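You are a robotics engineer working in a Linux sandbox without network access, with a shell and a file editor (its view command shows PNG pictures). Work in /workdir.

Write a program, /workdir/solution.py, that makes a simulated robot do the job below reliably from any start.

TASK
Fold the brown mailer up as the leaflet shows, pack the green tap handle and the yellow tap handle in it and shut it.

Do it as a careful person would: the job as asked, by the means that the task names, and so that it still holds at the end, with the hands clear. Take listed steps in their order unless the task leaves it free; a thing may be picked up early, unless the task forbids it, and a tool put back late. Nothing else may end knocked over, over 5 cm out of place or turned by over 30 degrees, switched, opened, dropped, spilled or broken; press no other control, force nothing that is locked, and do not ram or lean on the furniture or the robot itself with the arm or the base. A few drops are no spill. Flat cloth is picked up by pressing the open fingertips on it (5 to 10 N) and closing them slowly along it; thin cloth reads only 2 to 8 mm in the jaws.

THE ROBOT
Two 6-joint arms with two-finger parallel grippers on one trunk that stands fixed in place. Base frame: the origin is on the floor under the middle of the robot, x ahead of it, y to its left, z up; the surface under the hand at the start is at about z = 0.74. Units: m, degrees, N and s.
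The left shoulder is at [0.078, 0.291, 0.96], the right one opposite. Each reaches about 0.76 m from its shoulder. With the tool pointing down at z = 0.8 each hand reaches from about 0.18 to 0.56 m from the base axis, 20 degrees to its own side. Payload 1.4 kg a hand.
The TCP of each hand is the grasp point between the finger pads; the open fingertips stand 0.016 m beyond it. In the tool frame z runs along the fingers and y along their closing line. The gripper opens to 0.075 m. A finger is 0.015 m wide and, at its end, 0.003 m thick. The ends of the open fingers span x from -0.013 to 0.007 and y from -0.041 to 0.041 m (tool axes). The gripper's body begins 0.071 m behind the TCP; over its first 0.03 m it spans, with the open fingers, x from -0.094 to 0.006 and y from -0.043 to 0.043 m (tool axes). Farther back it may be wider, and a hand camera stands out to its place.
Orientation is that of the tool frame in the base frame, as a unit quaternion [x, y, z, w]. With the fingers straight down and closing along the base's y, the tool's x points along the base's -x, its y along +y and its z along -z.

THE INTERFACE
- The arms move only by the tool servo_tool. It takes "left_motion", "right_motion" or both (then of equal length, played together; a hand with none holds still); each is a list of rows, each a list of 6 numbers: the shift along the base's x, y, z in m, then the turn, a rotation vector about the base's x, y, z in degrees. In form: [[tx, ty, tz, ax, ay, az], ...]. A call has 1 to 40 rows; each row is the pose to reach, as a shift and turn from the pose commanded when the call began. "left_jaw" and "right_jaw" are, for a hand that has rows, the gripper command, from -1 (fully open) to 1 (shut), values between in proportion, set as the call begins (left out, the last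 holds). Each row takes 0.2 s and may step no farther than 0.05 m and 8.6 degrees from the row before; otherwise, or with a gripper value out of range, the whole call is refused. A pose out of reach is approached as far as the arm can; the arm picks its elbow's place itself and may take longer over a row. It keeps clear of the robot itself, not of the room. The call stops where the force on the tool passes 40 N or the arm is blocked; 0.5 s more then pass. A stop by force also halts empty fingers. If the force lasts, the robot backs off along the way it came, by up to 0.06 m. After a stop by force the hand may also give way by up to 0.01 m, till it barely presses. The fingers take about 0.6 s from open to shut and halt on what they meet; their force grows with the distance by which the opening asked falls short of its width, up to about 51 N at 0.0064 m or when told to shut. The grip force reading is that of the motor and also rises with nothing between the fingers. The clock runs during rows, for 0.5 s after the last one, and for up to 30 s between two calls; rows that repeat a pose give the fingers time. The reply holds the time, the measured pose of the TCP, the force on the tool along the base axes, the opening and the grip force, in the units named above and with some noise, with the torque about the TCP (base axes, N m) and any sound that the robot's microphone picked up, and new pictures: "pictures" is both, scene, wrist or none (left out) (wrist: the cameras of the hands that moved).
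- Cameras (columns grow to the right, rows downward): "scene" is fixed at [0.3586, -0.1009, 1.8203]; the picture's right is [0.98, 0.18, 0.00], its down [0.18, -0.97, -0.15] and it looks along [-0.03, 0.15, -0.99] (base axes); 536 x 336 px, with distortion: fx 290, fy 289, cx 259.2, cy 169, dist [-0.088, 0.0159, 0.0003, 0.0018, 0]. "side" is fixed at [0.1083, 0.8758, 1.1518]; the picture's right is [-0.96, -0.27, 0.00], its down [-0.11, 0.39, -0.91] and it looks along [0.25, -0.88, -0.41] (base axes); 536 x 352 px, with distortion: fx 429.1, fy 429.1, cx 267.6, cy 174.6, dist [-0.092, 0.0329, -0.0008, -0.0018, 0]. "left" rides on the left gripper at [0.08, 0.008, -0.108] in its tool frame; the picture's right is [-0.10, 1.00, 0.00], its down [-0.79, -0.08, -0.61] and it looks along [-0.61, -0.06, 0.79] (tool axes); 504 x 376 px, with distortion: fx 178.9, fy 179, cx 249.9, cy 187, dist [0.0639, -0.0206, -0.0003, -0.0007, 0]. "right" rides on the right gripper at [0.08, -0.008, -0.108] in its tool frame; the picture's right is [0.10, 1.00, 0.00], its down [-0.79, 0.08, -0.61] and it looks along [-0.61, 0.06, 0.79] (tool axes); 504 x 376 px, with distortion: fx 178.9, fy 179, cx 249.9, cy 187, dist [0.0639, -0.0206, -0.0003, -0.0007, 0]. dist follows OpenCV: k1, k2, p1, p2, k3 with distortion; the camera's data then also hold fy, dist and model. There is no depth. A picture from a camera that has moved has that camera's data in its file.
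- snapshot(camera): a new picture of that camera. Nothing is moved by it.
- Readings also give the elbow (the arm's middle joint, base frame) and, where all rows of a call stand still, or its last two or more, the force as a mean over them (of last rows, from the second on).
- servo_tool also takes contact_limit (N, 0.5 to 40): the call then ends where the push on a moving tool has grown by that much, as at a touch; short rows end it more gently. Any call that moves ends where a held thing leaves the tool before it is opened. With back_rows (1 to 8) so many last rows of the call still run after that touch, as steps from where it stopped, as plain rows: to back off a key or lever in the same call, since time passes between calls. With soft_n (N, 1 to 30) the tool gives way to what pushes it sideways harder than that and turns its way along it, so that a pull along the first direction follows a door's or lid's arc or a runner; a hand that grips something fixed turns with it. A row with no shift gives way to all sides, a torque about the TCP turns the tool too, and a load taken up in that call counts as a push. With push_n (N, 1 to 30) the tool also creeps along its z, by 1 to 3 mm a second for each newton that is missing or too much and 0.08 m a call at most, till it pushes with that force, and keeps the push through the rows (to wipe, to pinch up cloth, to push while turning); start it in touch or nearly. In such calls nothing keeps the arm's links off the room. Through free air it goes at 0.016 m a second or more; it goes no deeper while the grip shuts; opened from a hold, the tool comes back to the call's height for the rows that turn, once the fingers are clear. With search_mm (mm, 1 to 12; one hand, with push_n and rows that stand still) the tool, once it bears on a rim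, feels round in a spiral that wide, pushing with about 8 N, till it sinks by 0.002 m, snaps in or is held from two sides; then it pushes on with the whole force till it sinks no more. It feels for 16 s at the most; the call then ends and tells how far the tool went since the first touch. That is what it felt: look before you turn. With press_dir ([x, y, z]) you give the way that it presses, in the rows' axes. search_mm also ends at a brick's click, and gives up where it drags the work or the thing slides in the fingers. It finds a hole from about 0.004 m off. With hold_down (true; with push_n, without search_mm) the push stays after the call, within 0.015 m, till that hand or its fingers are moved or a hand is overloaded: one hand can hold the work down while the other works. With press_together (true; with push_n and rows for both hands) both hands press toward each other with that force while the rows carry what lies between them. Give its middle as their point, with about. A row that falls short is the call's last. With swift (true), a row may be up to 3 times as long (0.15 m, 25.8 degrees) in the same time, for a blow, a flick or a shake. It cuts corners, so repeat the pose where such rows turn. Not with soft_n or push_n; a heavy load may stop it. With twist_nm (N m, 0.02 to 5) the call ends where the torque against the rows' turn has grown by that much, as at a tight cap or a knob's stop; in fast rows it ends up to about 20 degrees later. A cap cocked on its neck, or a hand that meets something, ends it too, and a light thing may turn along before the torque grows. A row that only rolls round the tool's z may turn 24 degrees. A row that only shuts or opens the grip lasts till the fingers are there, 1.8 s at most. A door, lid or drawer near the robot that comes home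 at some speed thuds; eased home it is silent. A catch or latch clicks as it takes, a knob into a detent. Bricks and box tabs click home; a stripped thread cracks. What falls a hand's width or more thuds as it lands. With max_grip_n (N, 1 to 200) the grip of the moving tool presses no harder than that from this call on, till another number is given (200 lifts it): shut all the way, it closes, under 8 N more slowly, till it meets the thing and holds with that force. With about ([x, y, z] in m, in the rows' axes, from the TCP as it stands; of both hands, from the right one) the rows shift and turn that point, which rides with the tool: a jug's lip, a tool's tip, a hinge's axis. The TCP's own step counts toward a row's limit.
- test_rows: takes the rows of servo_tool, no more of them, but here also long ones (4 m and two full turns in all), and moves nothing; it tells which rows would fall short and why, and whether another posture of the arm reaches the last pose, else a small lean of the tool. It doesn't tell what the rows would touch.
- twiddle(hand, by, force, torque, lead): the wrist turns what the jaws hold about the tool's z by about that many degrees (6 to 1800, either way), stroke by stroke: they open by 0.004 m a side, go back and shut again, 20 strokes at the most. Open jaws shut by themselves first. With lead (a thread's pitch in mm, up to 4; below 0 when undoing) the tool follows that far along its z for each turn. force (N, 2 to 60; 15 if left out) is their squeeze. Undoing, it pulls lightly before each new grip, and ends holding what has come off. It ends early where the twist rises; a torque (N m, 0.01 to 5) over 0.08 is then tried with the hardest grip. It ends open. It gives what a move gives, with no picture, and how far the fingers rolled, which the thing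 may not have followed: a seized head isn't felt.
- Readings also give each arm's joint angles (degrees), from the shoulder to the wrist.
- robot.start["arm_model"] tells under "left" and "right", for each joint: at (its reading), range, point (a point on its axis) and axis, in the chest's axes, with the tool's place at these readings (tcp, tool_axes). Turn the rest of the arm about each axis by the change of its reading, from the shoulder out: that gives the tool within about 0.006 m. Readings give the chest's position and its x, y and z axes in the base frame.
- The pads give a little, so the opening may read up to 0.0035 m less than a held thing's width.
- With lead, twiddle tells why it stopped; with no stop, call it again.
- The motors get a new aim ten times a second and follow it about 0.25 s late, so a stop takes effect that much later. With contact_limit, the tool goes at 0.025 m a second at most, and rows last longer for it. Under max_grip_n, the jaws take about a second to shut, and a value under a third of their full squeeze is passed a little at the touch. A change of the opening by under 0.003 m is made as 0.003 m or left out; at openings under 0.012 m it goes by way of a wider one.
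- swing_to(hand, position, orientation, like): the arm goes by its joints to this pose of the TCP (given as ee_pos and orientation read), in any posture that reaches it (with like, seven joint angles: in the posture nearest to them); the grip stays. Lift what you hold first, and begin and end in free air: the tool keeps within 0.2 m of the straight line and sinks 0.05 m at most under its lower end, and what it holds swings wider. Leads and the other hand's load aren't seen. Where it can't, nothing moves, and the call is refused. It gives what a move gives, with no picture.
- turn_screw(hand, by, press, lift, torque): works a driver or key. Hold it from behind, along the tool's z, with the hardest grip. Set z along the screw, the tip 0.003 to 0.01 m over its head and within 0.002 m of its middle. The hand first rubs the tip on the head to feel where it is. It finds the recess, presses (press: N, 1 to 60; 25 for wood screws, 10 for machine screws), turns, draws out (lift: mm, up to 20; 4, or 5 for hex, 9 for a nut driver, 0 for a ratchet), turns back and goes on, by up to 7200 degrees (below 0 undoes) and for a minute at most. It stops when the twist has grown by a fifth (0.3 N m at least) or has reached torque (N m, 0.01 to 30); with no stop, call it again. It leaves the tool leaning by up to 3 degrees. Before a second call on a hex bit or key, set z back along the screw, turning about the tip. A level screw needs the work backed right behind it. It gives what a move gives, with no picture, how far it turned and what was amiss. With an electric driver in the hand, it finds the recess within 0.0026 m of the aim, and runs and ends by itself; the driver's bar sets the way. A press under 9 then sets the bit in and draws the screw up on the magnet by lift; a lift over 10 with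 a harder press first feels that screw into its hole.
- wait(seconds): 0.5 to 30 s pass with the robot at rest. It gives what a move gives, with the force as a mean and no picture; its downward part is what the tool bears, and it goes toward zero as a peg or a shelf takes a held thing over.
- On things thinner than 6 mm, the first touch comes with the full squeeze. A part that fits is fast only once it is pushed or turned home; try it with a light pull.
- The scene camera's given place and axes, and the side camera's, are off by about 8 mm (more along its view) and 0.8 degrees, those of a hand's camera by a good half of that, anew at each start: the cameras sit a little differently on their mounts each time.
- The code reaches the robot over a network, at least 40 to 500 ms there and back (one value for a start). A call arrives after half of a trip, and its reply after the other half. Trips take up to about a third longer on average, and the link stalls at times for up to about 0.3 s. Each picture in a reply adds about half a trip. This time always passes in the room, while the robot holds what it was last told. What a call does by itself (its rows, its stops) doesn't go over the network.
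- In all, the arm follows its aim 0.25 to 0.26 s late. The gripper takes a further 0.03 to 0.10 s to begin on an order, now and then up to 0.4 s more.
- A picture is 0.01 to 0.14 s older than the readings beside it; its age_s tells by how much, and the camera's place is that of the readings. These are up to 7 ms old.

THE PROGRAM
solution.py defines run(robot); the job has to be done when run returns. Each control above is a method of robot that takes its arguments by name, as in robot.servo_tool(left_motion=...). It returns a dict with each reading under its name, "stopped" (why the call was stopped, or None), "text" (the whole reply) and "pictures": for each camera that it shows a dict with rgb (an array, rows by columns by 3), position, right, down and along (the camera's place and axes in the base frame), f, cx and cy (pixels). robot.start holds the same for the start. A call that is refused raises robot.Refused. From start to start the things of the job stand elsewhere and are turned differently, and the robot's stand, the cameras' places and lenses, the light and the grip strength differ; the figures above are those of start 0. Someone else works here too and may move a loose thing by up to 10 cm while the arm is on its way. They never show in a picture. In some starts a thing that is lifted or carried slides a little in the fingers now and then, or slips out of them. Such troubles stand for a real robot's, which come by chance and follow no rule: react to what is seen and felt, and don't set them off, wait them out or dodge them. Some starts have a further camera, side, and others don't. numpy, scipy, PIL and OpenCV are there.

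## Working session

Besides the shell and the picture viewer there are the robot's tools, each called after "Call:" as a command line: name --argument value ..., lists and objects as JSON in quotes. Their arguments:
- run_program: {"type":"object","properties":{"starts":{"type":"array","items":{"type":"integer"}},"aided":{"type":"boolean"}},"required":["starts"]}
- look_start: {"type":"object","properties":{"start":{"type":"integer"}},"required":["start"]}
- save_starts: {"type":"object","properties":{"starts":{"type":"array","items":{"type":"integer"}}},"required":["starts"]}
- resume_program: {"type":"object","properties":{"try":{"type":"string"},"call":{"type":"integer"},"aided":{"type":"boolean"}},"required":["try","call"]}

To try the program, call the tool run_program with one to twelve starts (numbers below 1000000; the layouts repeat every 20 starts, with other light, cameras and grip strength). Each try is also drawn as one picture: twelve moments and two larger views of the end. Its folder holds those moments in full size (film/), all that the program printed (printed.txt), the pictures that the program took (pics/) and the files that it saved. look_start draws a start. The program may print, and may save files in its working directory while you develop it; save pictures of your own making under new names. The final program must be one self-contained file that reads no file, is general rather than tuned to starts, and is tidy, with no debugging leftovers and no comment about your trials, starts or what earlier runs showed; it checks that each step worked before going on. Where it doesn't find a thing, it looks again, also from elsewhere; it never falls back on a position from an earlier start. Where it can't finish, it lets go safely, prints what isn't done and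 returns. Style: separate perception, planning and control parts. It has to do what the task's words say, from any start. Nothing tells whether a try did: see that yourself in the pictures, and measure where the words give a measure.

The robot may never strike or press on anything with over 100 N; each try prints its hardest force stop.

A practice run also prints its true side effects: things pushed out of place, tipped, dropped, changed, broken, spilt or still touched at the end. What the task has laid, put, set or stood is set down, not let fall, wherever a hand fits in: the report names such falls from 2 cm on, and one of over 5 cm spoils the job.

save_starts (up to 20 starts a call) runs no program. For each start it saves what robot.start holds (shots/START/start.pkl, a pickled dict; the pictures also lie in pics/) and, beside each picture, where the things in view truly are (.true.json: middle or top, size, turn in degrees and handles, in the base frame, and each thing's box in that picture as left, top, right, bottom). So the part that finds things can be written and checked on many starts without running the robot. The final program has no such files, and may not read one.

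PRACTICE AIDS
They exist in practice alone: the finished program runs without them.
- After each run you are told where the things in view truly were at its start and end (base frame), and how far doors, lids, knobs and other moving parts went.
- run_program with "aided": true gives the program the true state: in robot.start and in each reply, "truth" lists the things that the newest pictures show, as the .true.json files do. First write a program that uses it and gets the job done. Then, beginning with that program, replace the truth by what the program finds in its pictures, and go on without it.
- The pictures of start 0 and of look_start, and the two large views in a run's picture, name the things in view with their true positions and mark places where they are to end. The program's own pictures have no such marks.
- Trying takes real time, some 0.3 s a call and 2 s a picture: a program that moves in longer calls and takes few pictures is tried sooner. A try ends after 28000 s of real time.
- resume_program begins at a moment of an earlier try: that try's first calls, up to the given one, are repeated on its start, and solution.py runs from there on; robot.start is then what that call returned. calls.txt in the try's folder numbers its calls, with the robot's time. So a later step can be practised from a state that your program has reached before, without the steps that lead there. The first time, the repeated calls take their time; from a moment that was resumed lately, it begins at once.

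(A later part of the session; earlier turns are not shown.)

Call:
run_program --starts '[213,214,215,216,217,218,219,221,222,223,224,225]' --aided true

```text
start 213: the program ran to its end; ended at 1729 s after 1000 calls; force stops 0; side effects: none; picture: runs/090_start213/film.png
truly, at the start (base frame, m): brown mailer middle [0.284, -0.03, 0.741], turned -73.0 degrees; green tap handle middle [0.496, 0.196, 0.749], turned 1.0 degrees; brown mailer inside top [0.288, -0.029, 0.743], turned -73.0 degrees; yellow tap handle middle [0.412, -0.34, 0.749], turned 77.0 degrees; brown mailer right front ear middle [0.244, -0.171, 0.741], turned to -0.0 degrees (shut 90.0, open 0.0); brown mailer right outer wall middle [0.324, -0.158, 0.741], turned to -0.0 degrees (shut 90.0, open 0.0); brown mailer right wall top middle [0.334, -0.19, 0.741], turned to -0.0 degrees (shut 90.0, open 0.0); brown mailer right inner wall middle [0.344, -0.222, 0.741], turned to -0.0 degrees (shut 90.0, open 0.0); brown mailer right back ear middle [0.397, -0.123, 0.741], turned to 0.0 degrees (shut 90.0, open 0.0); brown mailer front wall middle [0.206, -0.055, 0.741], turned to 0.0 degrees (shut 90.0, open 0.0); brown mailer back wall middle [0.362, -0.006, 0.741], turned to -0.0 degrees (shut 90.0, open 0.0); brown mailer right lid wing middle [0.473, -0.091, 0.741], turned to 0.0 degrees (shut 90.0, open 0.0); brown mailer left inner wall middle [0.224, 0.161, 0.741], turned to -0.0 degrees (shut 90.0, open 0.0); brown mailer lid middle [0.439, 0.019, 0.741], turned to -0.0 degrees (shut 90.0, open 0.0); brown mailer left wall top middle [0.234, 0.13, 0.741], turned to -0.0 degrees (shut 90.0, open 0.0); brown mailer left front ear middle [0.17, 0.063, 0.741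], turned to -0.0 degrees (shut 90.0, open 0.0)
truly, at the end (base frame, m): brown mailer middle [0.362, -0.013, 0.741], turned -91.0 degrees; green tap handle middle [0.381, -0.015, 0.752], turned -91.0 degrees; brown mailer inside top [0.366, -0.013, 0.743], turned -91.0 degrees; yellow tap handle middle [0.346, -0.01, 0.752], turned 88.0 degrees
truly, parts that move: brown mailer right front ear turns from 90 (shut) to 0 (open) degrees: -0 at the start, -7.7 to 168.8 on the way, 89.4 at the end; brown mailer right outer wall turns from 90 (shut) to 0 (open) degrees: -0 at the start, -0 to 90.4 on the way, 89.6 at the end; brown mailer right wall top turns from 90 (shut) to 0 (open) degrees: -0 at the start, -0.1 to 99.3 on the way, 83.6 at the end; brown mailer right inner wall turns from 90 (shut) to 0 (open) degrees: -0 at the start, -0.1 to 110.7 on the way, 95.6 at the end; brown mailer right back ear turns from 90 (shut) to 0 (open) degrees: 0 at the start, -28 to 162.9 on the way, 89.5 at the end; brown mailer front wall turns from 90 (shut) to 0 (open) degrees: 0 at the start, 0 to 138.7 on the way, 89.2 at the end; brown mailer back wall turns from 90 (shut) to 0 (open) degrees: -0 at the start, -0 to 147.2 on the way, 91.2 at the end; brown mailer right lid wing turns from 90 (shut) to 0 (open) degrees: 0 at the start, 0 to 172 on the way, 94.6 at the end
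Try 1 to pack the handles: the right fingers did not get hold of the yellow handle.
END t 1728.9

start 214: the program ran to its end; ended at 24 s after 17 calls; force stops 0; side effects: none; picture: runs/090_start214/film.png
truly, at the start (base frame, m): brown mailer middle [0.44, -0.005, 0.741], turned -91.0 degrees; green tap handle middle [0.519, 0.356, 0.749], turned -148.0 degrees; brown mailer inside top [0.444, -0.005, 0.743], turned -91.0 degrees; yellow tap handle middle [0.611, -0.375, 0.749], turned 21.0 degrees; brown mailer left front ear middle [0.361, 0.119, 0.741], turned to -0.0 degrees (shut 90.0, open 0.0); brown mailer front wall middle [0.358, -0.003, 0.741], turned to 0.0 degrees (shut 90.0, open 0.0); brown mailer left outer wall middle [0.442, 0.129, 0.741], turned to -0.0 degrees (shut 90.0, open 0.0); brown mailer left wall top middle [0.443, 0.163, 0.741], turned to -0.0 degrees (shut 90.0, open 0.0); brown mailer left inner wall middle [0.443, 0.196, 0.741], turned to -0.0 degrees (shut 90.0, open 0.0); brown mailer left back ear middle [0.522, 0.116, 0.741], turned to 0.0 degrees (shut 90.0, open 0.0); brown mailer back wall middle [0.522, -0.006, 0.741], turned to -0.0 degrees (shut 90.0, open 0.0); brown mailer right front ear middle [0.357, -0.126, 0.741], turned to -0.0 degrees (shut 90.0, open 0.0); brown mailer right outer wall middle [0.437, -0.139, 0.741], turned to -0.0 degrees (shut 90.0, open 0.0); brown mailer left lid wing middle [0.604, 0.107, 0.741], turned to 0.0 degrees (shut 90.0, open 0.0); brown mailer lid middle [0.602, -0.008, 0.741], turned to -0.0 degrees (shut 90.0, open 0.0); brown mailer right wall top middle [0.437, -0.173, 0.741], turned to -0.0 degrees (shut 90.0, open 0.0)
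truly, at the end (base frame, m): brown mailer middle [0.44, -0.005, 0.741], turned -91.0 degrees; green tap handle middle [0.519, 0.356, 0.749], turned -148.0 degrees; brown mailer inside top [0.444, -0.005, 0.743], turned -91.0 degrees; yellow tap handle middle [0.611, -0.375, 0.749], turned 21.0 degrees; brown mailer back wall middle [0.522, -0.006, 0.741], turned to -0.0 degrees (shut 90.0, open 0.0); brown mailer front wall middle [0.358, -0.003, 0.741], turned to 0.0 degrees (shut 90.0, open 0.0); brown mailer right outer wall middle [0.437, -0.139, 0.741], turned to -0.0 degrees (shut 90.0, open 0.0); brown mailer right back ear middle [0.518, -0.129, 0.741], turned to 0.0 degrees (shut 90.0, open 0.0); brown mailer right front ear middle [0.357, -0.126, 0.741], turned to -0.0 degrees (shut 90.0, open 0.0); brown mailer left outer wall middle [0.442, 0.129, 0.741], turned to -0.0 degrees (shut 90.0, open 0.0); brown mailer left back ear middle [0.522, 0.116, 0.741], turned to 0.0 degrees (shut 90.0, open 0.0); brown mailer left front ear middle [0.361, 0.119, 0.741], turned to -0.0 degrees (shut 90.0, open 0.0); brown mailer right wall top middle [0.437, -0.173, 0.741], turned to -0.0 degrees (shut 90.0, open 0.0); brown mailer lid middle [0.602, -0.008, 0.741], turned to -0.0 degrees (shut 90.0, open 0.0); brown mailer left wall top middle [0.443, 0.163, 0.741], turned to -0.0 degrees (shut 90.0, open 0.0); brown mailer right lid wing middle [0.6, -0.122, 0.741], turned to 0.0 degrees (shut 90.0, open 0.0)
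truly, parts that move: brown mailer left front ear turns from 90 (shut) to 0 (open) degrees: -0 at the start, -0 to -0 on the way, -0 at the end; brown mailer front wall turns from 90 (shut) to 0 (open) degrees: 0 at the start, 0 to 0 on the way, 0 at the end; brown mailer left outer wall turns from 90 (shut) to 0 (open) degrees: -0 at the start, -0 to -0 on the way, -0 at the end; brown mailer left wall top turns from 90 (shut) to 0 (open) degrees: -0 at the start, -0 to -0 on the way, -0 at the end; brown mailer left inner wall turns from 90 (shut) to 0 (open) degrees: -0 at the start, -0 to -0 on the way, -0 at the end; brown mailer left back ear turns from 90 (shut) to 0 (open) degrees: 0 at the start, 0 to 0 on the way, 0 at the end; brown mailer back wall turns from 90 (shut) to 0 (open) degrees: -0 at the start, -0 to -0 on the way, -0 at the end; brown mailer right front ear turns from 90 (shut) to 0 (open) degrees: -0 at the start, -0 to -0 on the way, -0 at the end
CRASH 0 TypeError("'NoneType' object is not subscriptable")

start 215: the program ran to its end; ended at 1302 s after 866 calls; force stops 0; side effects: none; picture: runs/090_start215/film.png
truly, at the start (base frame, m): brown mailer middle [0.286, 0.115, 0.741], turned -98.0 degrees; green tap handle middle [0.249, 0.39, 0.749], turned 35.0 degrees; brown mailer inside top [0.29, 0.115, 0.743], turned -98.0 degrees; yellow tap handle middle [0.413, -0.214, 0.749], turned 37.0 degrees; brown mailer left inner wall middle [0.316, 0.314, 0.741], turned to -0.0 degrees (shut 90.0, open 0.0); brown mailer left wall top middle [0.311, 0.281, 0.741], turned to -0.0 degrees (shut 90.0, open 0.0); brown mailer left outer wall middle [0.306, 0.248, 0.741], turned to -0.0 degrees (shut 90.0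, open 0.0); brown mailer left front ear middle [0.224, 0.248, 0.741], turned to -0.0 degrees (shut 90.0, open 0.0); brown mailer left back ear middle [0.384, 0.225, 0.741], turned to 0.0 degrees (shut 90.0, open 0.0); brown mailer left lid wing middle [0.463, 0.204, 0.741], turned to 0.0 degrees (shut 90.0, open 0.0); brown mailer front wall middle [0.205, 0.127, 0.741], turned to 0.0 degrees (shut 90.0, open 0.0); brown mailer back wall middle [0.367, 0.103, 0.741], turned to -0.0 degrees (shut 90.0, open 0.0); brown mailer lid middle [0.447, 0.091, 0.741], turned to -0.0 degrees (shut 90.0, open 0.0); brown mailer tuck flap middle [0.523, 0.08, 0.741], turned to -0.0 degrees (shut 90.0, open 0.0); brown mailer right front ear middle [0.188, 0.006, 0.741], turned to -0.0 degrees (shut 90.0, open 0.0); brown mailer right back ear middle [0.348, -0.018, 0.741], turned to 0.0 degrees (shut 90.0, open 0.0)
truly, at the end (base frame, m): brown mailer middle [0.47, -0.146, 0.741], turned -77.0 degrees; green tap handle middle [0.41, 0.412, 0.749], turned 0.0 degrees; brown mailer inside top [0.474, -0.145, 0.743], turned -77.0 degrees; yellow tap handle middle [0.411, -0.415, 0.749], turned -1.0 degrees; brown mailer right inner wall middle [0.514, -0.342, 0.742], turned to -0.0 degrees (shut 90.0, open 0.0); brown mailer right front ear middle [0.457, -0.252, 0.775], turned to 88.5 degrees (shut 90.0, open 0.0); brown mailer right wall top middle [0.507, -0.31, 0.742], turned to -0.0 degrees (shut 90.0, open 0.0); brown mailer right outer wall middle [0.499, -0.277, 0.742], turned to 0.0 degrees (shut 90.0, open 0.0); brown mailer right back ear middle [0.526, -0.237, 0.774], turned to 87.6 degrees (shut 90.0, open 0.0); brown mailer right lid wing middle [0.585, -0.236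, 0.843], turned to 20.6 degrees (shut 90.0, open 0.0); brown mailer front wall middle [0.413, -0.159, 0.771], turned to 76.9 degrees (shut 90.0, open 0.0)
truly, parts that move: brown mailer left inner wall turns from 90 (shut) to 0 (open) degrees: -0 at the start, -0 to 21.2 on the way, 18.1 at the end; brown mailer left wall top turns from 90 (shut) to 0 (open) degrees: -0 at the start, -0.1 to 17.2 on the way, 13.3 at the end; brown mailer left outer wall turns from 90 (shut) to 0 (open) degrees: -0 at the start, -0 to 90.5 on the way, 74.7 at the end; brown mailer left front ear turns from 90 (shut) to 0 (open) degrees: -0 at the start, -7.8 to 172 on the way, 90.5 at the end; brown mailer left back ear turns from 90 (shut) to 0 (open) degrees: 0 at the start, -22.7 to 167.9 on the way, 88.9 at the end; brown mailer left lid wing turns from 90 (shut) to 0 (open) degrees: 0 at the start, 0 to 0.1 on the way, 0 at the end; brown mailer front wall turns from 90 (shut) to 0 (open) degrees: 0 at the start, 0 to 138.8 on the way, 76.9 at the end; brown mailer back wall turns from 90 (shut) to 0 (open) degrees: -0 at the start, -0 to 144.7 on the way, 79.1 at the end
Try 1 to roll the left wall in: the crease of the front stands at 85 degrees.
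Try 2 to roll the left wall in: the tab of the left wall does not click home.
Try 3 to roll the left wall in: the tab of the left wall does not click home.
Try 4 to roll the left wall in: the tab of the left wall does not click home.
TROUBLE 8 roll the left wall in

start 216: the program ran to its end; ended at 1695 s after 977 calls; force stops 0; side effects: none; picture: runs/090_start216/film.png
truly, at the start (base frame, m): brown mailer middle [0.263, -0.123, 0.741], turned -111.0 degrees; green tap handle middle [0.317, 0.25, 0.749], turned 105.0 degrees; brown mailer inside top [0.267, -0.124, 0.743], turned -111.0 degrees; yellow tap handle middle [0.434, -0.559, 0.749], turned 90.0 degrees; brown mailer left outer wall middle [0.311, 0.002, 0.741], turned to -0.0 degrees (shut 90.0, open 0.0); brown mailer left front ear middle [0.232, 0.02, 0.741], turned to -0.0 degrees (shut 90.0, open 0.0); brown mailer left wall top middle [0.323, 0.034, 0.741], turned to -0.0 degrees (shut 90.0, open 0.0); brown mailer left inner wall middle [0.335, 0.065, 0.741], turned to -0.0 degrees (shut 90.0, open 0.0); brown mailer left back ear middle [0.382, -0.037, 0.741], turned to 0.0 degrees (shut 90.0, open 0.0); brown mailer front wall middle [0.187, -0.093, 0.741], turned to 0.0 degrees (shut 90.0, open 0.0); brown mailer back wall middle [0.34, -0.152, 0.741], turned to -0.0 degrees (shut 90.0, open 0.0); brown mailer left lid wing middle [0.456, -0.075, 0.741], turned to 0.0 degrees (shut 90.0, open 0.0); brown mailer lid middle [0.414, -0.181, 0.741], turned to -0.0 degrees (shut 90.0, open 0.0); brown mailer right front ear middle [0.144, -0.208, 0.741], turned to -0.0 degrees (shut 90.0, open 0.0); brown mailer right outer wall middle [0.215, -0.248, 0.741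], turned to -0.0 degrees (shut 90.0, open 0.0); brown mailer right inner wall middle [0.191, -0.31, 0.741], turned to -0.0 degrees (shut 90.0, open 0.0)
truly, at the end (base frame, m): brown mailer middle [0.369, 0.002, 0.741], turned -89.0 degrees; green tap handle middle [0.393, 0.001, 0.752], turned -91.0 degrees; brown mailer inside top [0.373, 0.002, 0.743], turned -89.0 degrees; yellow tap handle middle [0.353, -0.001, 0.752], turned -91.0 degrees
truly, parts that move: brown mailer left outer wall turns from 90 (shut) to 0 (open) degrees: -0 at the start, -0 to 90.5 on the way, 89.6 at the end; brown mailer left front ear turns from 90 (shut) to 0 (open) degrees: -0 at the start, -11.4 to 167.9 on the way, 89.5 at the end; brown mailer left wall top turns from 90 (shut) to 0 (open) degrees: -0 at the start, -0.1 to 98.2 on the way, 80.6 at the end; brown mailer left inner wall turns from 90 (shut) to 0 (open) degrees: -0 at the start, -0 to 112.8 on the way, 98.7 at the end; brown mailer left back ear turns from 90 (shut) to 0 (open) degrees: 0 at the start, -19.3 to 167 on the way, 89.5 at the end; brown mailer front wall turns from 90 (shut) to 0 (open) degrees: 0 at the start, 0 to 140.4 on the way, 89.2 at the end; brown mailer back wall turns from 90 (shut) to 0 (open) degrees: -0 at the start, -0 to 143.5 on the way, 91.2 at the end; brown mailer left lid wing turns from 90 (shut) to 0 (open) degrees: 0 at the start, 0 to 172 on the way, 94.7 at the end
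END t 1695.2

start 217: the program ran to its end; ended at 1743 s after 951 calls; force stops 0; side effects: none; picture: runs/090_start217/film.png
truly, at the start (base frame, m): brown mailer middle [0.306, -0.048, 0.741], turned -103.0 degrees; green tap handle middle [0.482, 0.299, 0.749], turned -139.0 degrees; brown mailer inside top [0.31, -0.049, 0.743], turned -103.0 degrees; yellow tap handle middle [0.392, -0.34, 0.749], turned 125.0 degrees; brown mailer right back ear middle [0.357, -0.185, 0.741], turned to 0.0 degrees (shut 90.0, open 0.0); brown mailer left outer wall middle [0.336, 0.083, 0.741], turned to -0.0 degrees (shut 90.0, open 0.0); brown mailer left wall top middle [0.343, 0.116, 0.741], turned to -0.0 degrees (shut 90.0, open 0.0); brown mailer right wall top middle [0.268, -0.211, 0.741], turned to -0.0 degrees (shut 90.0, open 0.0); brown mailer right outer wall middle [0.276, -0.178, 0.741], turned to -0.0 degrees (shut 90.0, open 0.0); brown mailer left front ear middle [0.255, 0.09, 0.741], turned to -0.0 degrees (shut 90.0, open 0.0); brown mailer right inner wall middle [0.261, -0.243, 0.741], turned to -0.0 degrees (shut 90.0, open 0.0); brown mailer left inner wall middle [0.351, 0.148, 0.741], turned to -0.0 degrees (shut 90.0, open 0.0); brown mailer left back ear middle [0.412, 0.054, 0.741], turned to 0.0 degrees (shut 90.0, open 0.0); brown mailer right lid wing middle [0.439, -0.195, 0.741], turned to 0.0 degrees (shut 90.0, open 0.0); brown mailer front wall middle [0.226, -0.029, 0.741], turned to 0.0 degrees (shut 90.0, open 0.0); brown mailer right front ear middle [0.2, -0.149, 0.741], turned to -0.0 degrees (shut 90.0, open 0.0)
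truly, at the end (base frame, m): brown mailer middle [0.366, 0.004, 0.741], turned -87.0 degrees; green tap handle middle [0.391, 0.0, 0.752], turned 93.0 degrees; brown mailer inside top [0.37, 0.005, 0.743], turned -87.0 degrees; yellow tap handle middle [0.35, 0.0, 0.752], turned -88.0 degrees
truly, parts that move: brown mailer right back ear turns from 90 (shut) to 0 (open) degrees: 0 at the start, -24.7 to 166.8 on the way, 89.5 at the end; brown mailer left outer wall turns from 90 (shut) to 0 (open) degrees: -0 at the start, -0 to 91 on the way, 89.6 at the end; brown mailer left wall top turns from 90 (shut) to 0 (open) degrees: -0 at the start, -0 to 97.9 on the way, 81.8 at the end; brown mailer right wall top turns from 90 (shut) to 0 (open) degrees: -0 at the start, -0.1 to 100.1 on the way, 81.6 at the end; brown mailer right outer wall turns from 90 (shut) to 0 (open) degrees: -0 at the start, -0 to 90.4 on the way, 89.6 at the end; brown mailer left front ear turns from 90 (shut) to 0 (open) degrees: -0 at the start, -11.3 to 172 on the way, 89.4 at the end; brown mailer right inner wall turns from 90 (shut) to 0 (open) degrees: -0 at the start, -0 to 112.5 on the way, 97.7 at the end; brown mailer left inner wall turns from 90 (shut) to 0 (open) degrees: -0 at the start, -0 to 110.5 on the way, 97.5 at the end
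Try 1 to shut the lid: the crease of the lid stands at 76 degrees.
END t 1742.9

start 218: the program ran to its end; ended at 1533 s after 917 calls; force stops 0; side effects: none; picture: runs/090_start218/film.png
truly, at the start (base frame, m): brown mailer middle [0.268, 0.075, 0.741], turned -101.0 degrees; green tap handle middle [0.434, 0.404, 0.749], turned -70.0 degrees; brown mailer inside top [0.272, 0.075, 0.743], turned -101.0 degrees; yellow tap handle middle [0.51, -0.147, 0.749], turned -11.0 degrees; brown mailer left inner wall middle [0.307, 0.272, 0.741], turned to -0.0 degrees (shut 90.0, open 0.0); brown mailer left wall top middle [0.301, 0.24, 0.741], turned to -0.0 degrees (shut 90.0, open 0.0); brown mailer right inner wall middle [0.23, -0.122, 0.741], turned to -0.0 degrees (shut 90.0, open 0.0); brown mailer left front ear middle [0.213, 0.211, 0.741], turned to -0.0 degrees (shut 90.0, open 0.0); brown mailer right lid wing middle [0.406, -0.068, 0.741], turned to 0.0 degrees (shut 90.0, open 0.0); brown mailer left outer wall middle [0.294, 0.207, 0.741], turned to -0.0 degrees (shut 90.0, open 0.0); brown mailer right wall top middle [0.236, -0.089, 0.741], turned to -0.0 degrees (shut 90.0, open 0.0); brown mailer right back ear middle [0.324, -0.06, 0.741], turned to 0.0 degrees (shut 90.0, open 0.0)
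truly, at the end (base frame, m): brown mailer middle [0.358, -0.003, 0.741], turned -88.0 degrees; green tap handle middle [0.374, 0.0, 0.752], turned -88.0 degrees; brown mailer inside top [0.362, -0.003, 0.743], turned -88.0 degrees; yellow tap handle middle [0.336, -0.003, 0.752], turned 86.0 degrees
truly, parts that move: brown mailer left inner wall turns from 90 (shut) to 0 (open) degrees: -0 at the start, -0 to 110.5 on the way, 96.5 at the end; brown mailer left wall top turns from 90 (shut) to 0 (open) degrees: -0 at the start, -0 to 98.1 on the way, 82.8 at the end; brown mailer right inner wall turns from 90 (shut) to 0 (open) degrees: -0 at the start, -0 to 111.3 on the way, 97.3 at the end; brown mailer left front ear turns from 90 (shut) to 0 (open) degrees: -0 at the start, -5 to 170.4 on the way, 89.4 at the end; brown mailer right lid wing turns from 90 (shut) to 0 (open) degrees: 0 at the start, -0.1 to 172 on the way, 94.1 at the end; brown mailer left outer wall turns from 90 (shut) to 0 (open) degrees: -0 at the start, -0 to 90.7 on the way, 89.6 at the end; brown mailer right wall top turns from 90 (shut) to 0 (open) degrees: -0 at the start, -0 to 99.8 on the way, 82 at the end; brown mailer right back ear turns from 90 (shut) to 0 (open) degrees: 0 at the start, -31.5 to 163.2 on the way, 89.5 at the end
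END t 1533.4

start 219: the program ran to its end; ended at 1700 s after 1038 calls; force stops 2, the hardest at 40 N; side effects: none; picture: runs/090_start219/film.png
truly, at the start (base frame, m): brown mailer middle [0.262, -0.103, 0.741], turned -102.0 degrees; green tap handle middle [0.48, 0.138, 0.749], turned 78.0 degrees; brown mailer inside top [0.266, -0.104, 0.743], turned -102.0 degrees; yellow tap handle middle [0.46, -0.391, 0.749], turned 98.0 degrees; brown mailer right back ear middle [0.316, -0.24, 0.741], turned to 0.0 degrees (shut 90.0, open 0.0); brown mailer right outer wall middle [0.235, -0.235, 0.741], turned to -0.0 degrees (shut 90.0, open 0.0); brown mailer right lid wing middle [0.398, -0.248, 0.741], turned to 0.0 degrees (shut 90.0, open 0.0); brown mailer right wall top middle [0.228, -0.268, 0.741], turned to -0.0 degrees (shut 90.0, open 0.0); brown mailer right inner wall middle [0.221, -0.3, 0.741], turned to -0.0 degrees (shut 90.0, open 0.0); brown mailer back wall middle [0.342, -0.12, 0.741], turned to -0.0 degrees (shut 90.0, open 0.0); brown mailer lid middle [0.421, -0.136, 0.741], turned to -0.0 degrees (shut 90.0, open 0.0); brown mailer right front ear middle [0.158, -0.207, 0.741], turned to -0.0 degrees (shut 90.0, open 0.0); brown mailer front wall middle [0.182, -0.087, 0.741], turned to 0.0 degrees (shut 90.0, open 0.0); brown mailer tuck flap middle [0.496, -0.152, 0.741], turned to -0.0 degrees (shut 90.0, open 0.0); brown mailer left back ear middle [0.365, 0.0, 0.741], turned to 0.0 degrees (shut 90.0, open 0.0); brown mailer left lid wing middle [0.444, -0.024, 0.741], turned to 0.0 degrees (shut 90.0, open 0.0)
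truly, at the end (base frame, m): brown mailer middle [0.437, -0.248, 0.741], turned -80.0 degrees; green tap handle middle [0.448, -0.241, 0.752], turned -83.0 degrees; brown mailer inside top [0.441, -0.248, 0.743], turned -80.0 degrees; yellow tap handle middle [0.419, -0.091, 0.784], turned 99.0 degrees; brown mailer right wall top middle [0.454, -0.347, 0.803], turned to 87.3 degrees (shut 90.0, open 0.0); brown mailer right front ear middle [0.426, -0.352, 0.771], turned to 89.4 degrees (shut 90.0, open 0.0); brown mailer right outer wall middle [0.455, -0.35, 0.772], turned to 89.5 degrees (shut 90.0, open 0.0); brown mailer right inner wall middle [0.454, -0.343, 0.773], turned to 92.0 degrees (shut 90.0, open 0.0); brown mailer right lid wing middle [0.53, -0.346, 0.848], turned to 21.7 degrees (shut 90.0, open 0.0); brown mailer right back ear middle [0.483, -0.342, 0.771], turned to 89.4 degrees (shut 90.0, open 0.0); brown mailer front wall middle [0.386, -0.257, 0.772], turned to 89.3 degrees (shut 90.0, open 0.0); brown mailer lid middle [0.517, -0.234, 0.843], turned to -34.7 degrees (shut 90.0, open 0.0); brown mailer back wall middle [0.488, -0.239, 0.772], turned to 89.2 degrees (shut 90.0, open 0.0); brown mailer tuck flap middle [0.561, -0.226, 0.905], turned to -0.7 degrees (shut 90.0, open 0.0); brown mailer left wall top middle [0.419, -0.15, 0.803], turned to 82.7 degrees (shut 90.0, open 0.0); brown mailer left front ear middle [0.391, -0.155, 0.771], turned to 89.4 degrees (shut 90.0, open 0.0)
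truly, parts that move: brown mailer right back ear turns from 90 (shut) to 0 (open) degrees: 0 at the start, -27.9 to 166.1 on the way, 89.4 at the end; brown mailer right outer wall turns from 90 (shut) to 0 (open) degrees: -0 at the start, -0 to 90.4 on the way, 89.5 at the end; brown mailer right lid wing turns from 90 (shut) to 0 (open) degrees: 0 at the start, 0 to 49 on the way, 21.7 at the end; brown mailer right wall top turns from 90 (shut) to 0 (open) degrees: -0 at the start, -0.1 to 99.7 on the way, 87.3 at the end; brown mailer right inner wall turns from 90 (shut) to 0 (open) degrees: -0 at the start, -0.1 to 110.4 on the way, 92 at the end; brown mailer back wall turns from 90 (shut) to 0 (open) degrees: -0 at the start, -0 to 147.2 on the way, 89.2 at the end; brown mailer lid turns from 90 (shut) to 0 (open) degrees: -0 at the start, -73.4 to 8.1 on the way, -34.7 at the end; brown mailer right front ear turns from 90 (shut) to 0 (open) degrees: -0 at the start, -6.8 to 169.1 on the way, 89.4 at the end
Try 1 to lay the handles aside: the right fingers did not get hold of the yellow handle.
Try 2 to lay the handles aside: the yellow handle is not where it was to be laid.
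Try 1 to roll the left wall in: a move ended early: stopped in row 10 (left hand): the force on the tool passe
Try 1 to pack the handles: the yellow handle is not in the box.
Try 2 to pack the handles: a move ended early: stopped in row 4 (right hand): the force on the tool passed its
Try 3 to pack the handles: the pictures do not show the mailer as it should be.
Try 4 to pack the handles: the pictures do not show the mailer as it should be.
TROUBLE 10 pack the handles

start 221: the program ran to its end; ended at 1660 s after 993 calls; force stops 0; side effects: none; picture: runs/090_start221/film.png
truly, at the start (base frame, m): brown mailer middle [0.283, -0.032, 0.741], turned -88.0 degrees; green tap handle middle [0.378, 0.335, 0.749], turned -87.0 degrees; brown mailer inside top [0.287, -0.032, 0.743], turned -88.0 degrees; yellow tap handle middle [0.343, -0.287, 0.749], turned -179.0 degrees; brown mailer left wall top middle [0.279, 0.136, 0.741], turned to -0.0 degrees (shut 90.0, open 0.0); brown mailer left outer wall middle [0.28, 0.102, 0.741], turned to -0.0 degrees (shut 90.0, open 0.0); brown mailer left inner wall middle [0.278, 0.169, 0.741], turned to -0.0 degrees (shut 90.0, open 0.0); brown mailer left back ear middle [0.36, 0.093, 0.741], turned to 0.0 degrees (shut 90.0, open 0.0); brown mailer left front ear middle [0.199, 0.088, 0.741], turned to -0.0 degrees (shut 90.0, open 0.0); brown mailer left lid wing middle [0.442, 0.087, 0.741], turned to 0.0 degrees (shut 90.0, open 0.0); brown mailer back wall middle [0.365, -0.029, 0.741], turned to -0.0 degrees (shut 90.0, open 0.0); brown mailer front wall middle [0.202, -0.034, 0.741], turned to 0.0 degrees (shut 90.0, open 0.0); brown mailer lid middle [0.446, -0.027, 0.741], turned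 to -0.0 degrees (shut 90.0, open 0.0); brown mailer right inner wall middle [0.289, -0.232, 0.741], turned to -0.0 degrees (shut 90.0, open 0.0); brown mailer tuck flap middle [0.522, -0.025, 0.741], turned to -0.0 degrees (shut 90.0, open 0.0); brown mailer right wall top middle [0.288, -0.2, 0.741], turned to -0.0 degrees (shut 90.0, open 0.0)
truly, at the end (base frame, m): brown mailer middle [0.354, 0.008, 0.741], turned -88.0 degrees; green tap handle middle [0.375, 0.011, 0.752], turned -88.0 degrees; brown mailer inside top [0.358, 0.008, 0.743], turned -88.0 degrees; yellow tap handle middle [0.336, 0.006, 0.752], turned -89.0 degrees
truly, parts that move: brown mailer left wall top turns from 90 (shut) to 0 (open) degrees: -0 at the start, -0.1 to 98 on the way, 82.4 at the end; brown mailer left outer wall turns from 90 (shut) to 0 (open) degrees: -0 at the start, -0 to 90.9 on the way, 89.6 at the end; brown mailer left inner wall turns from 90 (shut) to 0 (open) degrees: -0 at the start, -0 to 110.2 on the way, 96.9 at the end; brown mailer left back ear turns from 90 (shut) to 0 (open) degrees: 0 at the start, -22.2 to 165.9 on the way, 89.5 at the end; brown mailer left front ear turns from 90 (shut) to 0 (open) degrees: -0 at the start, -9.7 to 172 on the way, 89.5 at the end; brown mailer left lid wing turns from 90 (shut) to 0 (open) degrees: 0 at the start, -0.1 to 172 on the way, 93.4 at the end; brown mailer back wall turns from 90 (shut) to 0 (open) degrees: -0 at the start, -0 to 144.6 on the way, 91.2 at the end; brown mailer front wall turns from 90 (shut) to 0 (open) degrees: 0 at the start, 0 to 139.6 on the way, 89.2 at the end
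Try 1 to pack the handles: the green handle has slipped out of the fingers.
END t 1659.9

start 222: the program ran to its end; ended at 1667 s after 1001 calls; force stops 0; side effects: none; picture: runs/090_start222/film.png
truly, at the start (base frame, m): brown mailer middle [0.292, 0.077, 0.741], turned -116.0 degrees; green tap handle middle [0.539, 0.387, 0.749], turned -50.0 degrees; brown mailer inside top [0.295, 0.075, 0.743], turned -116.0 degrees; yellow tap handle middle [0.473, -0.218, 0.749], turned -40.0 degrees; brown mailer left front ear middle [0.272, 0.222, 0.741], turned to -0.0 degrees (shut 90.0, open 0.0); brown mailer right inner wall middle [0.205, -0.104, 0.741], turned to -0.0 degrees (shut 90.0, open 0.0); brown mailer left inner wall middle [0.378, 0.258, 0.741], turned to -0.0 degrees (shut 90.0, open 0.0); brown mailer right lid wing middle [0.389, -0.096, 0.741], turned to 0.0 degrees (shut 90.0, open 0.0); brown mailer left wall top middle [0.364, 0.228, 0.741], turned to -0.0 degrees (shut 90.0, open 0.0); brown mailer right wall top middle [0.219, -0.074, 0.741], turned to -0.0 degrees (shut 90.0, open 0.0); brown mailer right back ear middle [0.311, -0.068, 0.741], turned to 0.0 degrees (shut 90.0, open 0.0); brown mailer left outer wall middle [0.349, 0.198, 0.741], turned to -0.0 degrees (shut 90.0, open 0.0); brown mailer right outer wall middle [0.234, -0.044, 0.741], turned to -0.0 degrees (shut 90.0, open 0.0)
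truly, at the end (base frame, m): brown mailer middle [0.354, -0.004, 0.741], turned -90.0 degrees; green tap handle middle [0.374, -0.003, 0.752], turned -90.0 degrees; brown mailer inside top [0.358, -0.004, 0.743], turned -90.0 degrees; yellow tap handle middle [0.336, -0.007, 0.752], turned 86.0 degrees
truly, parts that move: brown mailer left front ear turns from 90 (shut) to 0 (open) degrees: -0 at the start, -9 to 171.8 on the way, 89.5 at the end; brown mailer right inner wall turns from 90 (shut) to 0 (open) degrees: -0 at the start, -0 to 111.3 on the way, 96.8 at the end; brown mailer left inner wall turns from 90 (shut) to 0 (open) degrees: -0 at the start, -0 to 112.5 on the way, 96.4 at the end; brown mailer right lid wing turns from 90 (shut) to 0 (open) degrees: 0 at the start, 0 to 172 on the way, 95.7 at the end; brown mailer left wall top turns from 90 (shut) to 0 (open) degrees: -0 at the start, -0 to 98.2 on the way, 82.9 at the end; brown mailer right wall top turns from 90 (shut) to 0 (open) degrees: -0 at the start, -0.1 to 99.5 on the way, 82.5 at the end; brown mailer right back ear turns from 90 (shut) to 0 (open) degrees: 0 at the start, -24.9 to 162.3 on the way, 89.5 at the end; brown mailer left outer wall turns from 90 (shut) to 0 (open) degrees: -0 at the start, -0 to 90.6 on the way, 89.6 at the end
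Try 1 to pack the handles: the left fingers did not get hold of the green handle.
END t 1667.3

start 223: the program ran to its end; ended at 1597 s after 906 calls; force stops 0; side effects: none; picture: runs/090_start223/film.png
truly, at the start (base frame, m): brown mailer middle [0.368, 0.042, 0.741], turned -90.0 degrees; green tap handle middle [0.475, 0.423, 0.749], turned -91.0 degrees; brown mailer inside top [0.372, 0.042, 0.743], turned -90.0 degrees; yellow tap handle middle [0.566, -0.192, 0.749], turned -173.0 degrees; brown mailer right inner wall middle [0.368, -0.158, 0.741], turned to -0.0 degrees (shut 90.0, open 0.0); brown mailer left inner wall middle [0.368, 0.243, 0.741], turned to -0.0 degrees (shut 90.0, open 0.0); brown mailer right wall top middle [0.368, -0.125, 0.741], turned to -0.0 degrees (shut 90.0, open 0.0); brown mailer left wall top middle [0.368, 0.21, 0.741], turned to -0.0 degrees (shut 90.0, open 0.0); brown mailer right outer wall middle [0.368, -0.092, 0.741], turned to -0.0 degrees (shut 90.0, open 0.0)
truly, at the end (base frame, m): brown mailer middle [0.362, 0.002, 0.741], turned -87.0 degrees; green tap handle middle [0.381, 0.003, 0.752], turned -88.0 degrees; brown mailer inside top [0.366, 0.002, 0.743], turned -87.0 degrees; yellow tap handle middle [0.343, 0.002, 0.752], turned -91.0 degrees
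truly, parts that move: brown mailer right inner wall turns from 90 (shut) to 0 (open) degrees: -0 at the start, -0.1 to 111.5 on the way, 96.3 at the end; brown mailer left inner wall turns from 90 (shut) to 0 (open) degrees: -0 at the start, -0 to 110.6 on the way, 95.3 at the end; brown mailer right wall top turns from 90 (shut) to 0 (open) degrees: -0 at the start, -0.1 to 99.7 on the way, 83 at the end; brown mailer left wall top turns from 90 (shut) to 0 (open) degrees: -0 at the start, -0.1 to 99.3 on the way, 84 at the end; brown mailer right outer wall turns from 90 (shut) to 0 (open) degrees: -0 at the start, -0 to 90.4 on the way, 89.6 at the end; brown mailer left outer wall turns from 90 (shut) to 0 (open) degrees: -0 at the start, -0 to 90.4 on the way, 89.6 at the end; brown mailer left front ear turns from 90 (shut) to 0 (open) degrees: -0 at the start, -6.2 to 172 on the way, 89.4 at the end; brown mailer left back ear turns from 90 (shut) to 0 (open) degrees: 0 at the start, -27.6 to 163.3 on the way, 89.5 at the end
END t 1596.6

start 224: the program ran to its end; ended at 1476 s after 916 calls; force stops 0; side effects: none; picture: runs/090_start224/film.png
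truly, at the start (base frame, m): brown mailer middle [0.332, 0.04, 0.741], turned -73.0 degrees; green tap handle middle [0.463, 0.34, 0.749], turned 37.0 degrees; brown mailer inside top [0.336, 0.041, 0.743], turned -73.0 degrees; yellow tap handle middle [0.452, -0.186, 0.749], turned 13.0 degrees; brown mailer left back ear middle [0.373, 0.181, 0.741], turned to 0.0 degrees (shut 90.0, open 0.0); brown mailer left lid wing middle [0.454, 0.197, 0.741], turned to 0.0 degrees (shut 90.0, open 0.0); brown mailer left inner wall middle [0.273, 0.232, 0.741], turned to -0.0 degrees (shut 90.0, open 0.0); brown mailer left wall top middle [0.283, 0.2, 0.741], turned to -0.0 degrees (shut 90.0, open 0.0); brown mailer left outer wall middle [0.293, 0.168, 0.741], turned to -0.0 degrees (shut 90.0, open 0.0); brown mailer left front ear middle [0.219, 0.133, 0.741], turned to -0.0 degrees (shut 90.0, open 0.0); brown mailer back wall middle [0.41, 0.064, 0.741], turned to -0.0 degrees (shut 90.0, open 0.0); brown mailer lid middle [0.487, 0.087, 0.741], turned to -0.0 degrees (shut 90.0, open 0.0); brown mailer tuck flap middle [0.561, 0.11, 0.741], turned to -0.0 degrees (shut 90.0, open 0.0); brown mailer front wall middle [0.254, 0.016, 0.741], turned to 0.0 degrees (shut 90.0, open 0.0); brown mailer right lid wing middle [0.521, -0.022, 0.741], turned to 0.0 degrees (shut 90.0, open 0.0); brown mailer right inner wall middle [0.39, -0.152, 0.741], turned to -0.0 degrees (shut 90.0, open 0.0)
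truly, at the end (base frame, m): brown mailer middle [0.349, 0.002, 0.741], turned -88.0 degrees; green tap handle middle [0.368, 0.003, 0.752], turned -88.0 degrees; brown mailer inside top [0.353, 0.002, 0.743], turned -88.0 degrees; yellow tap handle middle [0.331, -0.001, 0.752], turned 90.0 degrees
truly, parts that move: brown mailer left back ear turns from 90 (shut) to 0 (open) degrees: 0 at the start, -28.2 to 165 on the way, 89.5 at the end; brown mailer left lid wing turns from 90 (shut) to 0 (open) degrees: 0 at the start, 0 to 172 on the way, 94 at the end; brown mailer left inner wall turns from 90 (shut) to 0 (open) degrees: -0 at the start, -0 to 111.5 on the way, 96 at the end; brown mailer left wall top turns from 90 (shut) to 0 (open) degrees: -0 at the start, -0.1 to 98.4 on the way, 83.2 at the end; brown mailer left outer wall turns from 90 (shut) to 0 (open) degrees: -0 at the start, -0 to 90.6 on the way, 89.6 at the end; brown mailer left front ear turns from 90 (shut) to 0 (open) degrees: -0 at the start, -5.5 to 171.9 on the way, 89.4 at the end; brown mailer back wall turns from 90 (shut) to 0 (open) degrees: -0 at the start, -0.1 to 147.3 on the way, 91.2 at the end; brown mailer lid turns from 90 (shut) to 0 (open) degrees: -0 at the start, -73.4 to 91.5 on the way, 91.4 at the end
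END t 1475.7

start 225: the program ran to its end; ended at 1522 s after 914 calls; force stops 0; side effects: none; picture: runs/090_start225/film.png
truly, at the start (base frame, m): brown mailer middle [0.272, 0.016, 0.741], turned -91.0 degrees; green tap handle middle [0.482, 0.293, 0.749], turned -106.0 degrees; brown mailer inside top [0.276, 0.016, 0.743], turned -91.0 degrees; yellow tap handle middle [0.277, -0.461, 0.749], turned -99.0 degrees; brown mailer left back ear middle [0.354, 0.137, 0.741], turned to 0.0 degrees (shut 90.0, open 0.0); brown mailer back wall middle [0.354, 0.015, 0.741], turned to -0.0 degrees (shut 90.0, open 0.0); brown mailer left outer wall middle [0.274, 0.15, 0.741], turned to -0.0 degrees (shut 90.0, open 0.0); brown mailer left wall top middle [0.274, 0.183, 0.741], turned to -0.0 degrees (shut 90.0, open 0.0); brown mailer left lid wing middle [0.436, 0.128, 0.741], turned to 0.0 degrees (shut 90.0, open 0.0); brown mailer lid middle [0.434, 0.014, 0.741], turned to -0.0 degrees (shut 90.0, open 0.0); brown mailer left front ear middle [0.193, 0.139, 0.741], turned to -0.0 degrees (shut 90.0, open 0.0); brown mailer left inner wall middle [0.275, 0.216, 0.741], turned to -0.0 degrees (shut 90.0, open 0.0); brown mailer front wall middle [0.19, 0.017, 0.741], turned to 0.0 degrees (shut 90.0, open 0.0); brown mailer right back ear middle [0.351, -0.108, 0.741], turned to 0.0 degrees (shut 90.0, open 0.0); brown mailer tuck flap middle [0.511, 0.013, 0.741], turned to -0.0 degrees (shut 90.0, open 0.0); brown mailer right outer wall middle [0.27, -0.118, 0.741], turned to -0.0 degrees (shut 90.0, open 0.0)
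truly, at the end (base frame, m): brown mailer middle [0.366, -0.003, 0.741], turned -90.0 degrees; green tap handle middle [0.383, 0.001, 0.752], turned -90.0 degrees; brown mailer inside top [0.37, -0.003, 0.743], turned -90.0 degrees; yellow tap handle middle [0.345, -0.006, 0.752], turned 92.0 degrees
truly, parts that move: brown mailer left back ear turns from 90 (shut) to 0 (open) degrees: 0 at the start, -34.6 to 172 on the way, 89.5 at the end; brown mailer back wall turns from 90 (shut) to 0 (open) degrees: -0 at the start, -0 to 148.7 on the way, 91.2 at the end; brown mailer left outer wall turns from 90 (shut) to 0 (open) degrees: -0 at the start, -0 to 90.4 on the way, 89.6 at the end; brown mailer left wall top turns from 90 (shut) to 0 (open) degrees: -0 at the start, -0.1 to 87.7 on the way, 79.9 at the end; brown mailer left lid wing turns from 90 (shut) to 0 (open) degrees: 0 at the start, 0 to 172 on the way, 93.6 at the end; brown mailer lid turns from 90 (shut) to 0 (open) degrees: -0 at the start, -75.9 to 91.4 on the way, 91.4 at the end; brown mailer left front ear turns from 90 (shut) to 0 (open) degrees: -0 at the start, -10.5 to 172 on the way, 89.5 at the end; brown mailer left inner wall turns from 90 (shut) to 0 (open) degrees: -0 at the start, -0 to 111.8 on the way, 99.4 at the end
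END t 1521.7
```

```bash
cd /workdir/runs; cat 090_start214/log.txt | tail -20; echo; sed -n '/== 8/,$p' 090_start215/log.txt | cut -c1-170 | head -90
```

```text
  File "solution.py", line 2445, in calibrate
    try: Job.calibrate(s)
         ~~~~~~~~~~~~~^^^
  File "solution.py", line 1888, in calibrate
    views[hand].append(self.rig.look(hand))
                       ~~~~~~~~~~~~~^^^^^^
  File "solution.py", line 2443, in keep
    def keep(c): v=look(c);V.append((c,spy.pics[c],v.joints,v.opening));return v
                   ~~~~^^^
  File "solution.py", line 1592, in look
    view.opening, view.pose = arm.opening, arm.chain.forward(view.joints) @ arm.mount
                                           ~~~~~~~~~~~~~~~~~^^^^^^^^^^^^^
  File "solution.py", line 253, in forward
    return self.joints(q)[0]
           ~~~~~~~~~~~^^^
  File "solution.py", line 248, in joints
    r = r @ rotation(self.axes[i] * (q[i] - self.rest[i]))
                                     ~^^^
TypeError: 'NoneType' object is not subscriptable


== 8 roll the left wall in call 454 t 816
30 raise_side c467 [429.3, 1.2, 0.9] d[0, 0, 0] e[-1.2, 0.1, 0.1] fit186  | 
  pinch a side wall 2.4
31 raise_side c484 [427.9, 2.1, 1.5] d[-1, 1, 1] e[-1.6, -0.1, -0.2] fit182 Lt=11 Li=15 | Lt~19/11 Li~4/15
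32 roll_first_side c489 [430.3, 3.6, 1.9] d[2, 2, 0] e[-0.2, 1.4, 0.2] fit331 Lo=36 | Lt~19/11 Li~4/15
33 press_ears c501 [430.5, 2.7, 1.9] d[0, -1, 0] e[1.0, 0.6, 0.1] fit236 B=85 F=86 | Lt~19/11 Li~5/15
34 press_ears c505 [429.3, 2.7, 1.2] d[-1, 0, -1] e[-0.1, 0.6, -0.5] fit238 B=87 | Lt~19/11 Li~5/15 Rbe~86/89 Rw~17/21
35 press_ears c509 [429.7, 2.0, 1.7] d[0, -1, 0] e[0.2, -0.1, -0.0] fit247 B=90 F=85 Rfe=88 | Lt~19/11 Li~5/15 Rbe~86/90
36 press_ears c513 [429.9, 2.8, 1.4] d[0, 1, 0] e[0.4, 0.7, -0.4] fit242 B=86 F=89 | Lt~19/11 Li~5/15 Rbe~86/90 Rw~16/21
37 press_ears c517 [429.9, 1.7, 1.8] d[0, -1, 0] e[0.5, -0.5, 0.0] fit243 B=90 F=85 Rbe=92 Rfe=90 | Lt~19/11 Li~5/15 Rbe~87/92
Try 1 to roll the left wall in: the crease of the front stands at 85 degrees.
  at ['roll_first_side:2221', 'press_ears:2181', 'require:1839']
  state B=90 F=85 lid=-34 Lt=11 Li=15 Rbe=92 Rfe=90 Rw=21
39 take_stock c531 [431.1, 3.2, 1.9] d[1, 2, 0] e[1.6, 1.1, 0.2] fit321 Rbe=88 Rfe=88 | Lt~16/11 Li~7/15
40 roll_first_side c534 [431.1, 3.1, 1.9] d[0, 0, 0] e[1.6, 1.0, 0.2] fit323  | Lt~16/11 Li~7/15
41 press_ears c547 [430.0, 2.8, 1.4] d[-1, 0, -1] e[0.5, 0.7, -0.3] fit238 B=83 F=88 Rbe=90 Rfe=90 | Lt~16/11 Li~7/15 Rw~17/21
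42 press_ears c551 [429.3, 2.1, 1.3] d[-1, -1, 0] e[-0.2, -0.1, -0.5] fit206 B=90 F=85 Rbe=93 Rfe=94 | Lt~16/11 Li~7/15 Rbe~87/93 Rfe~88/94 Rw~16/21
  c557 l -7,109,61 m1,1,0 p0,-1,0 o0  Lo=88
  c559 l -9,109,64 m3,-5,7 p0,-2,-1 o20  Lo=90 Rbe=95 Rfe=97 Ro=2
  c561 l -17,106,53 m12,-3,15 p0,-6,-10 o24 box-2,-6,1 Rbe=100 Rfe=104
  c563 l -17,107,50 m12,-7,12 p0,-5,-13 o29 box-2,-8,1 Rbe=103 Rfe=108
  c565 l -17,109,49 m12,-9,4 p0,-1,-13 o34 box-2,-10,1 Rbe=105 Rfe=110
  c567 l -15,109,51 m10,-10,2 p0,0,-3 o37 box-2,-11,1 Rfe=112
  c569 l -10,105,53 m6,-14,3 p0,0,-2 o48 box1,-21,0 B=93 F=89 Rbe=118 Rfe=125
  c571 l -10,107,58 m6,-26,1 p0,0,-2 o54 box1,-23,0 
  c573 l -13,107,47 m8,-26,5 p0,1,-3 o50 box1,-24,0 
  c575 l -12,109,43 m7,-26,2 p0,1,-3 o46 box1,-24,0 Lt=14
  c577 l -13,111,37 m7,-27,1 p0,2,-2 o42 box1,-24,0 
  c579 l -13,114,31 m7,-27,1 p0,2,-2 o38 box1,-24,0 
  c581 l -11,108,30 m5,-16,-6 p0,0,0 o27 box1,-24,0 
  c583 l -7,103,30 m0,-8,-7 p0,0,0 o19 box1,-24,0 
  c585 l -6,100,29 m-1,0,-1 p0,0,0 o0 box1,-24,0 Lo=88 Li=18
  c588 l -33,116,2 m27,-16,27 p0,0,-14 o0 box1,-24,0 Lo=90
  c591 l -33,116,2 m27,-16,27 p0,0,-14 o0 box1,-24,0 
  c593 l -32,116,3 m0,0,-1 p0,0,0 o0 box1,-24,0 
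  c596 l -8,105,27 m2,-5,1 p0,0,0 o0 box1,-24,0 Lo=88
  c599 l -35,120,2 m27,-14,25 p0,0,-14 o0 box1,-24,0 
  c602 l -34,120,2 m27,-14,25 p0,0,-14 o0 box1,-24,0 
  c604 l -34,120,3 m0,0,-1 p0,0,0 o0 box1,-24,0 
  c607 l -8,105,27 m2,-5,1 p0,0,0 o0 box1,-24,0 
  c610 l -35,120,2 m26,-15,25 p0,0,-14 o0 box1,-24,0 
  c613 l -35,120,2 m26,-15,25 p0,0,-14 o0 box1,-24,0 
  c615 l -34,121,3 m-1,0,-1 p0,0,0 o0 box1,-24,0 
  c618 l -9,105,28 m2,-5,1 p0,0,0 o0 box1,-24,0 
  c621 l -36,120,2 m28,-15,26 p0,0,-14 o0 box1,-24,0 
  c624 l -36,120,2 m28,-15,26 p0,0,-14 o0 box1,-24,0 
  c626 l -35,120,3 m-1,0,-1 p0,0,0 o0 box1,-24,0 
Try 2 to roll the left wall in: the tab of the left wall does not click home.
  at ['roll_first_side:2222', 'roll_side:2207']
  state B=93 F=89 lid=-34 Lbe=92 Lfe=91 Lo=84 Lt=13 Li=17 Rbe=122 Rfe=128 Rw=21
44 take_stock c641 [436.6, -72.5, 10.3] d[7, -75, 9] e[0.5, -0.6, 0.6] fit291 B=80 F=77 Lt=11 Li=15 Rbe=88 Rfe=88 | Ro~6/0 Rt~-5/-0
45 roll_first_side c646 [437.8, -70.9, 9.9] d[1, 2, 0] e[1.6, 1.0, 0.1] fit335 Lbe=89 Lo=51 | Ro~5/0 Rt~-4/-0 Ri~-5/-0
46 press_ears c659 [437.6, -71.5, 9.9] d[0, -1, 0] e[1.5, 0.4, 0.2] fit260 B=84 F=85 Rbe=94 Rfe=95 | Rbe~87/94 Rfe~88/95 Ro~5/0 Rt~-4/-0 Ri~-5/-0 Rw~17/21
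47 press_ears c663 [437.7, -71.6, 9.9] d[0, 0, 0] e[1.6, 0.3, 0.1] fit265 F=87 | Rbe~87/94 Rfe~89/94 Ro~4/0 Rt~-4/-0 Ri~-6/-0 Rw~17/21
48 press_ears c667 [437.5, -71.7, 9.9] d[0, 0, 0] e[1.3, 0.2, 0.1] fit270  | Rbe~88/93 Rfe~90/94 Ro~4/0 Rt~-4/-0 Ri~-5/-0 Rw~17/21
  c673 l -7,108,62 m0,2,-2 p0,-1,0 o0 box-1,0,0 Lo=89
  c675 l -11,108,62 m6,-4,9 p0,-2,-1 o20 box-3,-1,0 Lo=90 Rbe=97 Rfe=98 Ro=2
  c677 l -30,112,39 m26,-5,29 p1,-6,-10 o24 box-3,-1,1 
  c679 l -35,117,23 m33,-12,38 p1,-5,-13 o29 box-5,-2,2 Lo=85 Ro=1
  c681 l -35,125,13 m34,-20,39 p0,-1,-13 o33 box-5,-2,2 Lo=73
  c683 l -27,118,22 m25,-15,30 p0,0,-3 o36 box-2,-4,0 Lo=88 Rbe=103 Rfe=106
  c685 l -21,113,27 m19,-20,29 p0,0,-2 o48 box2,-14,-2 B=91 F=93 Lo=90 Rbe=117 Rfe=120
  c687 l -22,114,35 m22,-29,23 p0,0,-2 o54 box1,-17,-2 Rfe=124
  c689 l -21,109,33 m20,-25,19 p0,1,-3 o50 box1,-27,-1 Lt=15 Rfe=134 Ro=1
  c691 l -19,111,36 m17,-25,9 p0,1,-3 o47 box1,-27,-1 
  c693 l -17,111,36 m15,-24,3 p0,2,-2 o43 box1,-27,-1 
  c695 l -14,112,31 m11,-23,1 p0,2,-2 o37 box1,-27,-1 
  c697 l -11,106,30 m7,-14,-5 p0,0,0 o28 box1,-27,-1 
  c699 l -10,105,23 m5,-9,-1 p0,0,0 o18 box1,-27,-1 
  c701 l -8,102,30 m2,-2,-1 p0,0,0 o0 box1,-27,-1 Lo=87 Lt=13 Li=17
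  c704 l -28,123,3 m23,-17,27 p0,0,-14 o0 box1,-27,-1 Lo=85
  c707 l -28,122,3 m22,-17,27 p0,0,-14 o0 box1,-27,-1 
  c709 l -27,122,5 m0,0,-1 p0,0,0 o0 box1,-27,-1 
  c712 l -7,102,28 m0,-2,1 p0,0,0 o0 box1,-27,-1 Lo=88
  c715 l -25,121,3 m21,-15,25 p0,0,-14 o0 box1,-27,-1 Lo=86
  c718 l -25,121,3 m21,-15,25 p0,0,-14 o0 box1,-27,-1 
  c720 l -24,121,4 m-1,0,-1 p0,0,0 o0 box1,-27,-1 
  c723 l -6,103,29 m0,-3,-1 p0,0,0 o0 box1,-27,-1 
  c726 l -25,123,3 m21,-16,26 p0,0,-14 o0 box1,-27,-1 Lo=85
  c729 l -24,123,3 m21,-16,26 p0,0,-14 o0 box1,-27,-1 
  c731 l -24,123,5 m-1,0,-1 p0,0,0 o0 box1,-27,-1 
  c734 l -6,104,28 m0,-4,0 p0,0,0 o0 box1,-27,-1 
  c737 l -23,123,3 m21,-16,25 p0,0,-14 o0 box1,-27,-1 Lo=85
  c740 l -23,123,3 m21,-16,25 p0,0,-14 o0 box1,-27,-1 
  c742 l -22,123,5 m-1,0,-1 p0,0,0 o0 box1,-27,-1 
Try 3 to roll the left wall in: the tab of the left wall does not click home.
  at ['roll_first_side:2222', 'roll_side:2207']
  state B=92 F=93 lid=-34 Lbe=89 Lfe=91 Lo=81 Lt=12 Li=16 Rbe=119 Rfe=136 Ro=1 Rw=21
50 take_stock c757 [445.9, -106.0, 11.5] d[8, -34, 2] e[0.9, -0.0, 0.7] fit329 Lo=51 Rbe=88 Rfe=88 | Ro~7/0 Rt~-5/-0 Ri~-7/-0
51 roll_first_side c760 [446.1, -105.7, 11.5] d[0, 0, 0] e[1.1, 0.2, 0.7] fit313  | Ro~5/0 Rt~-4/-0 Ri~-6/-0
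```

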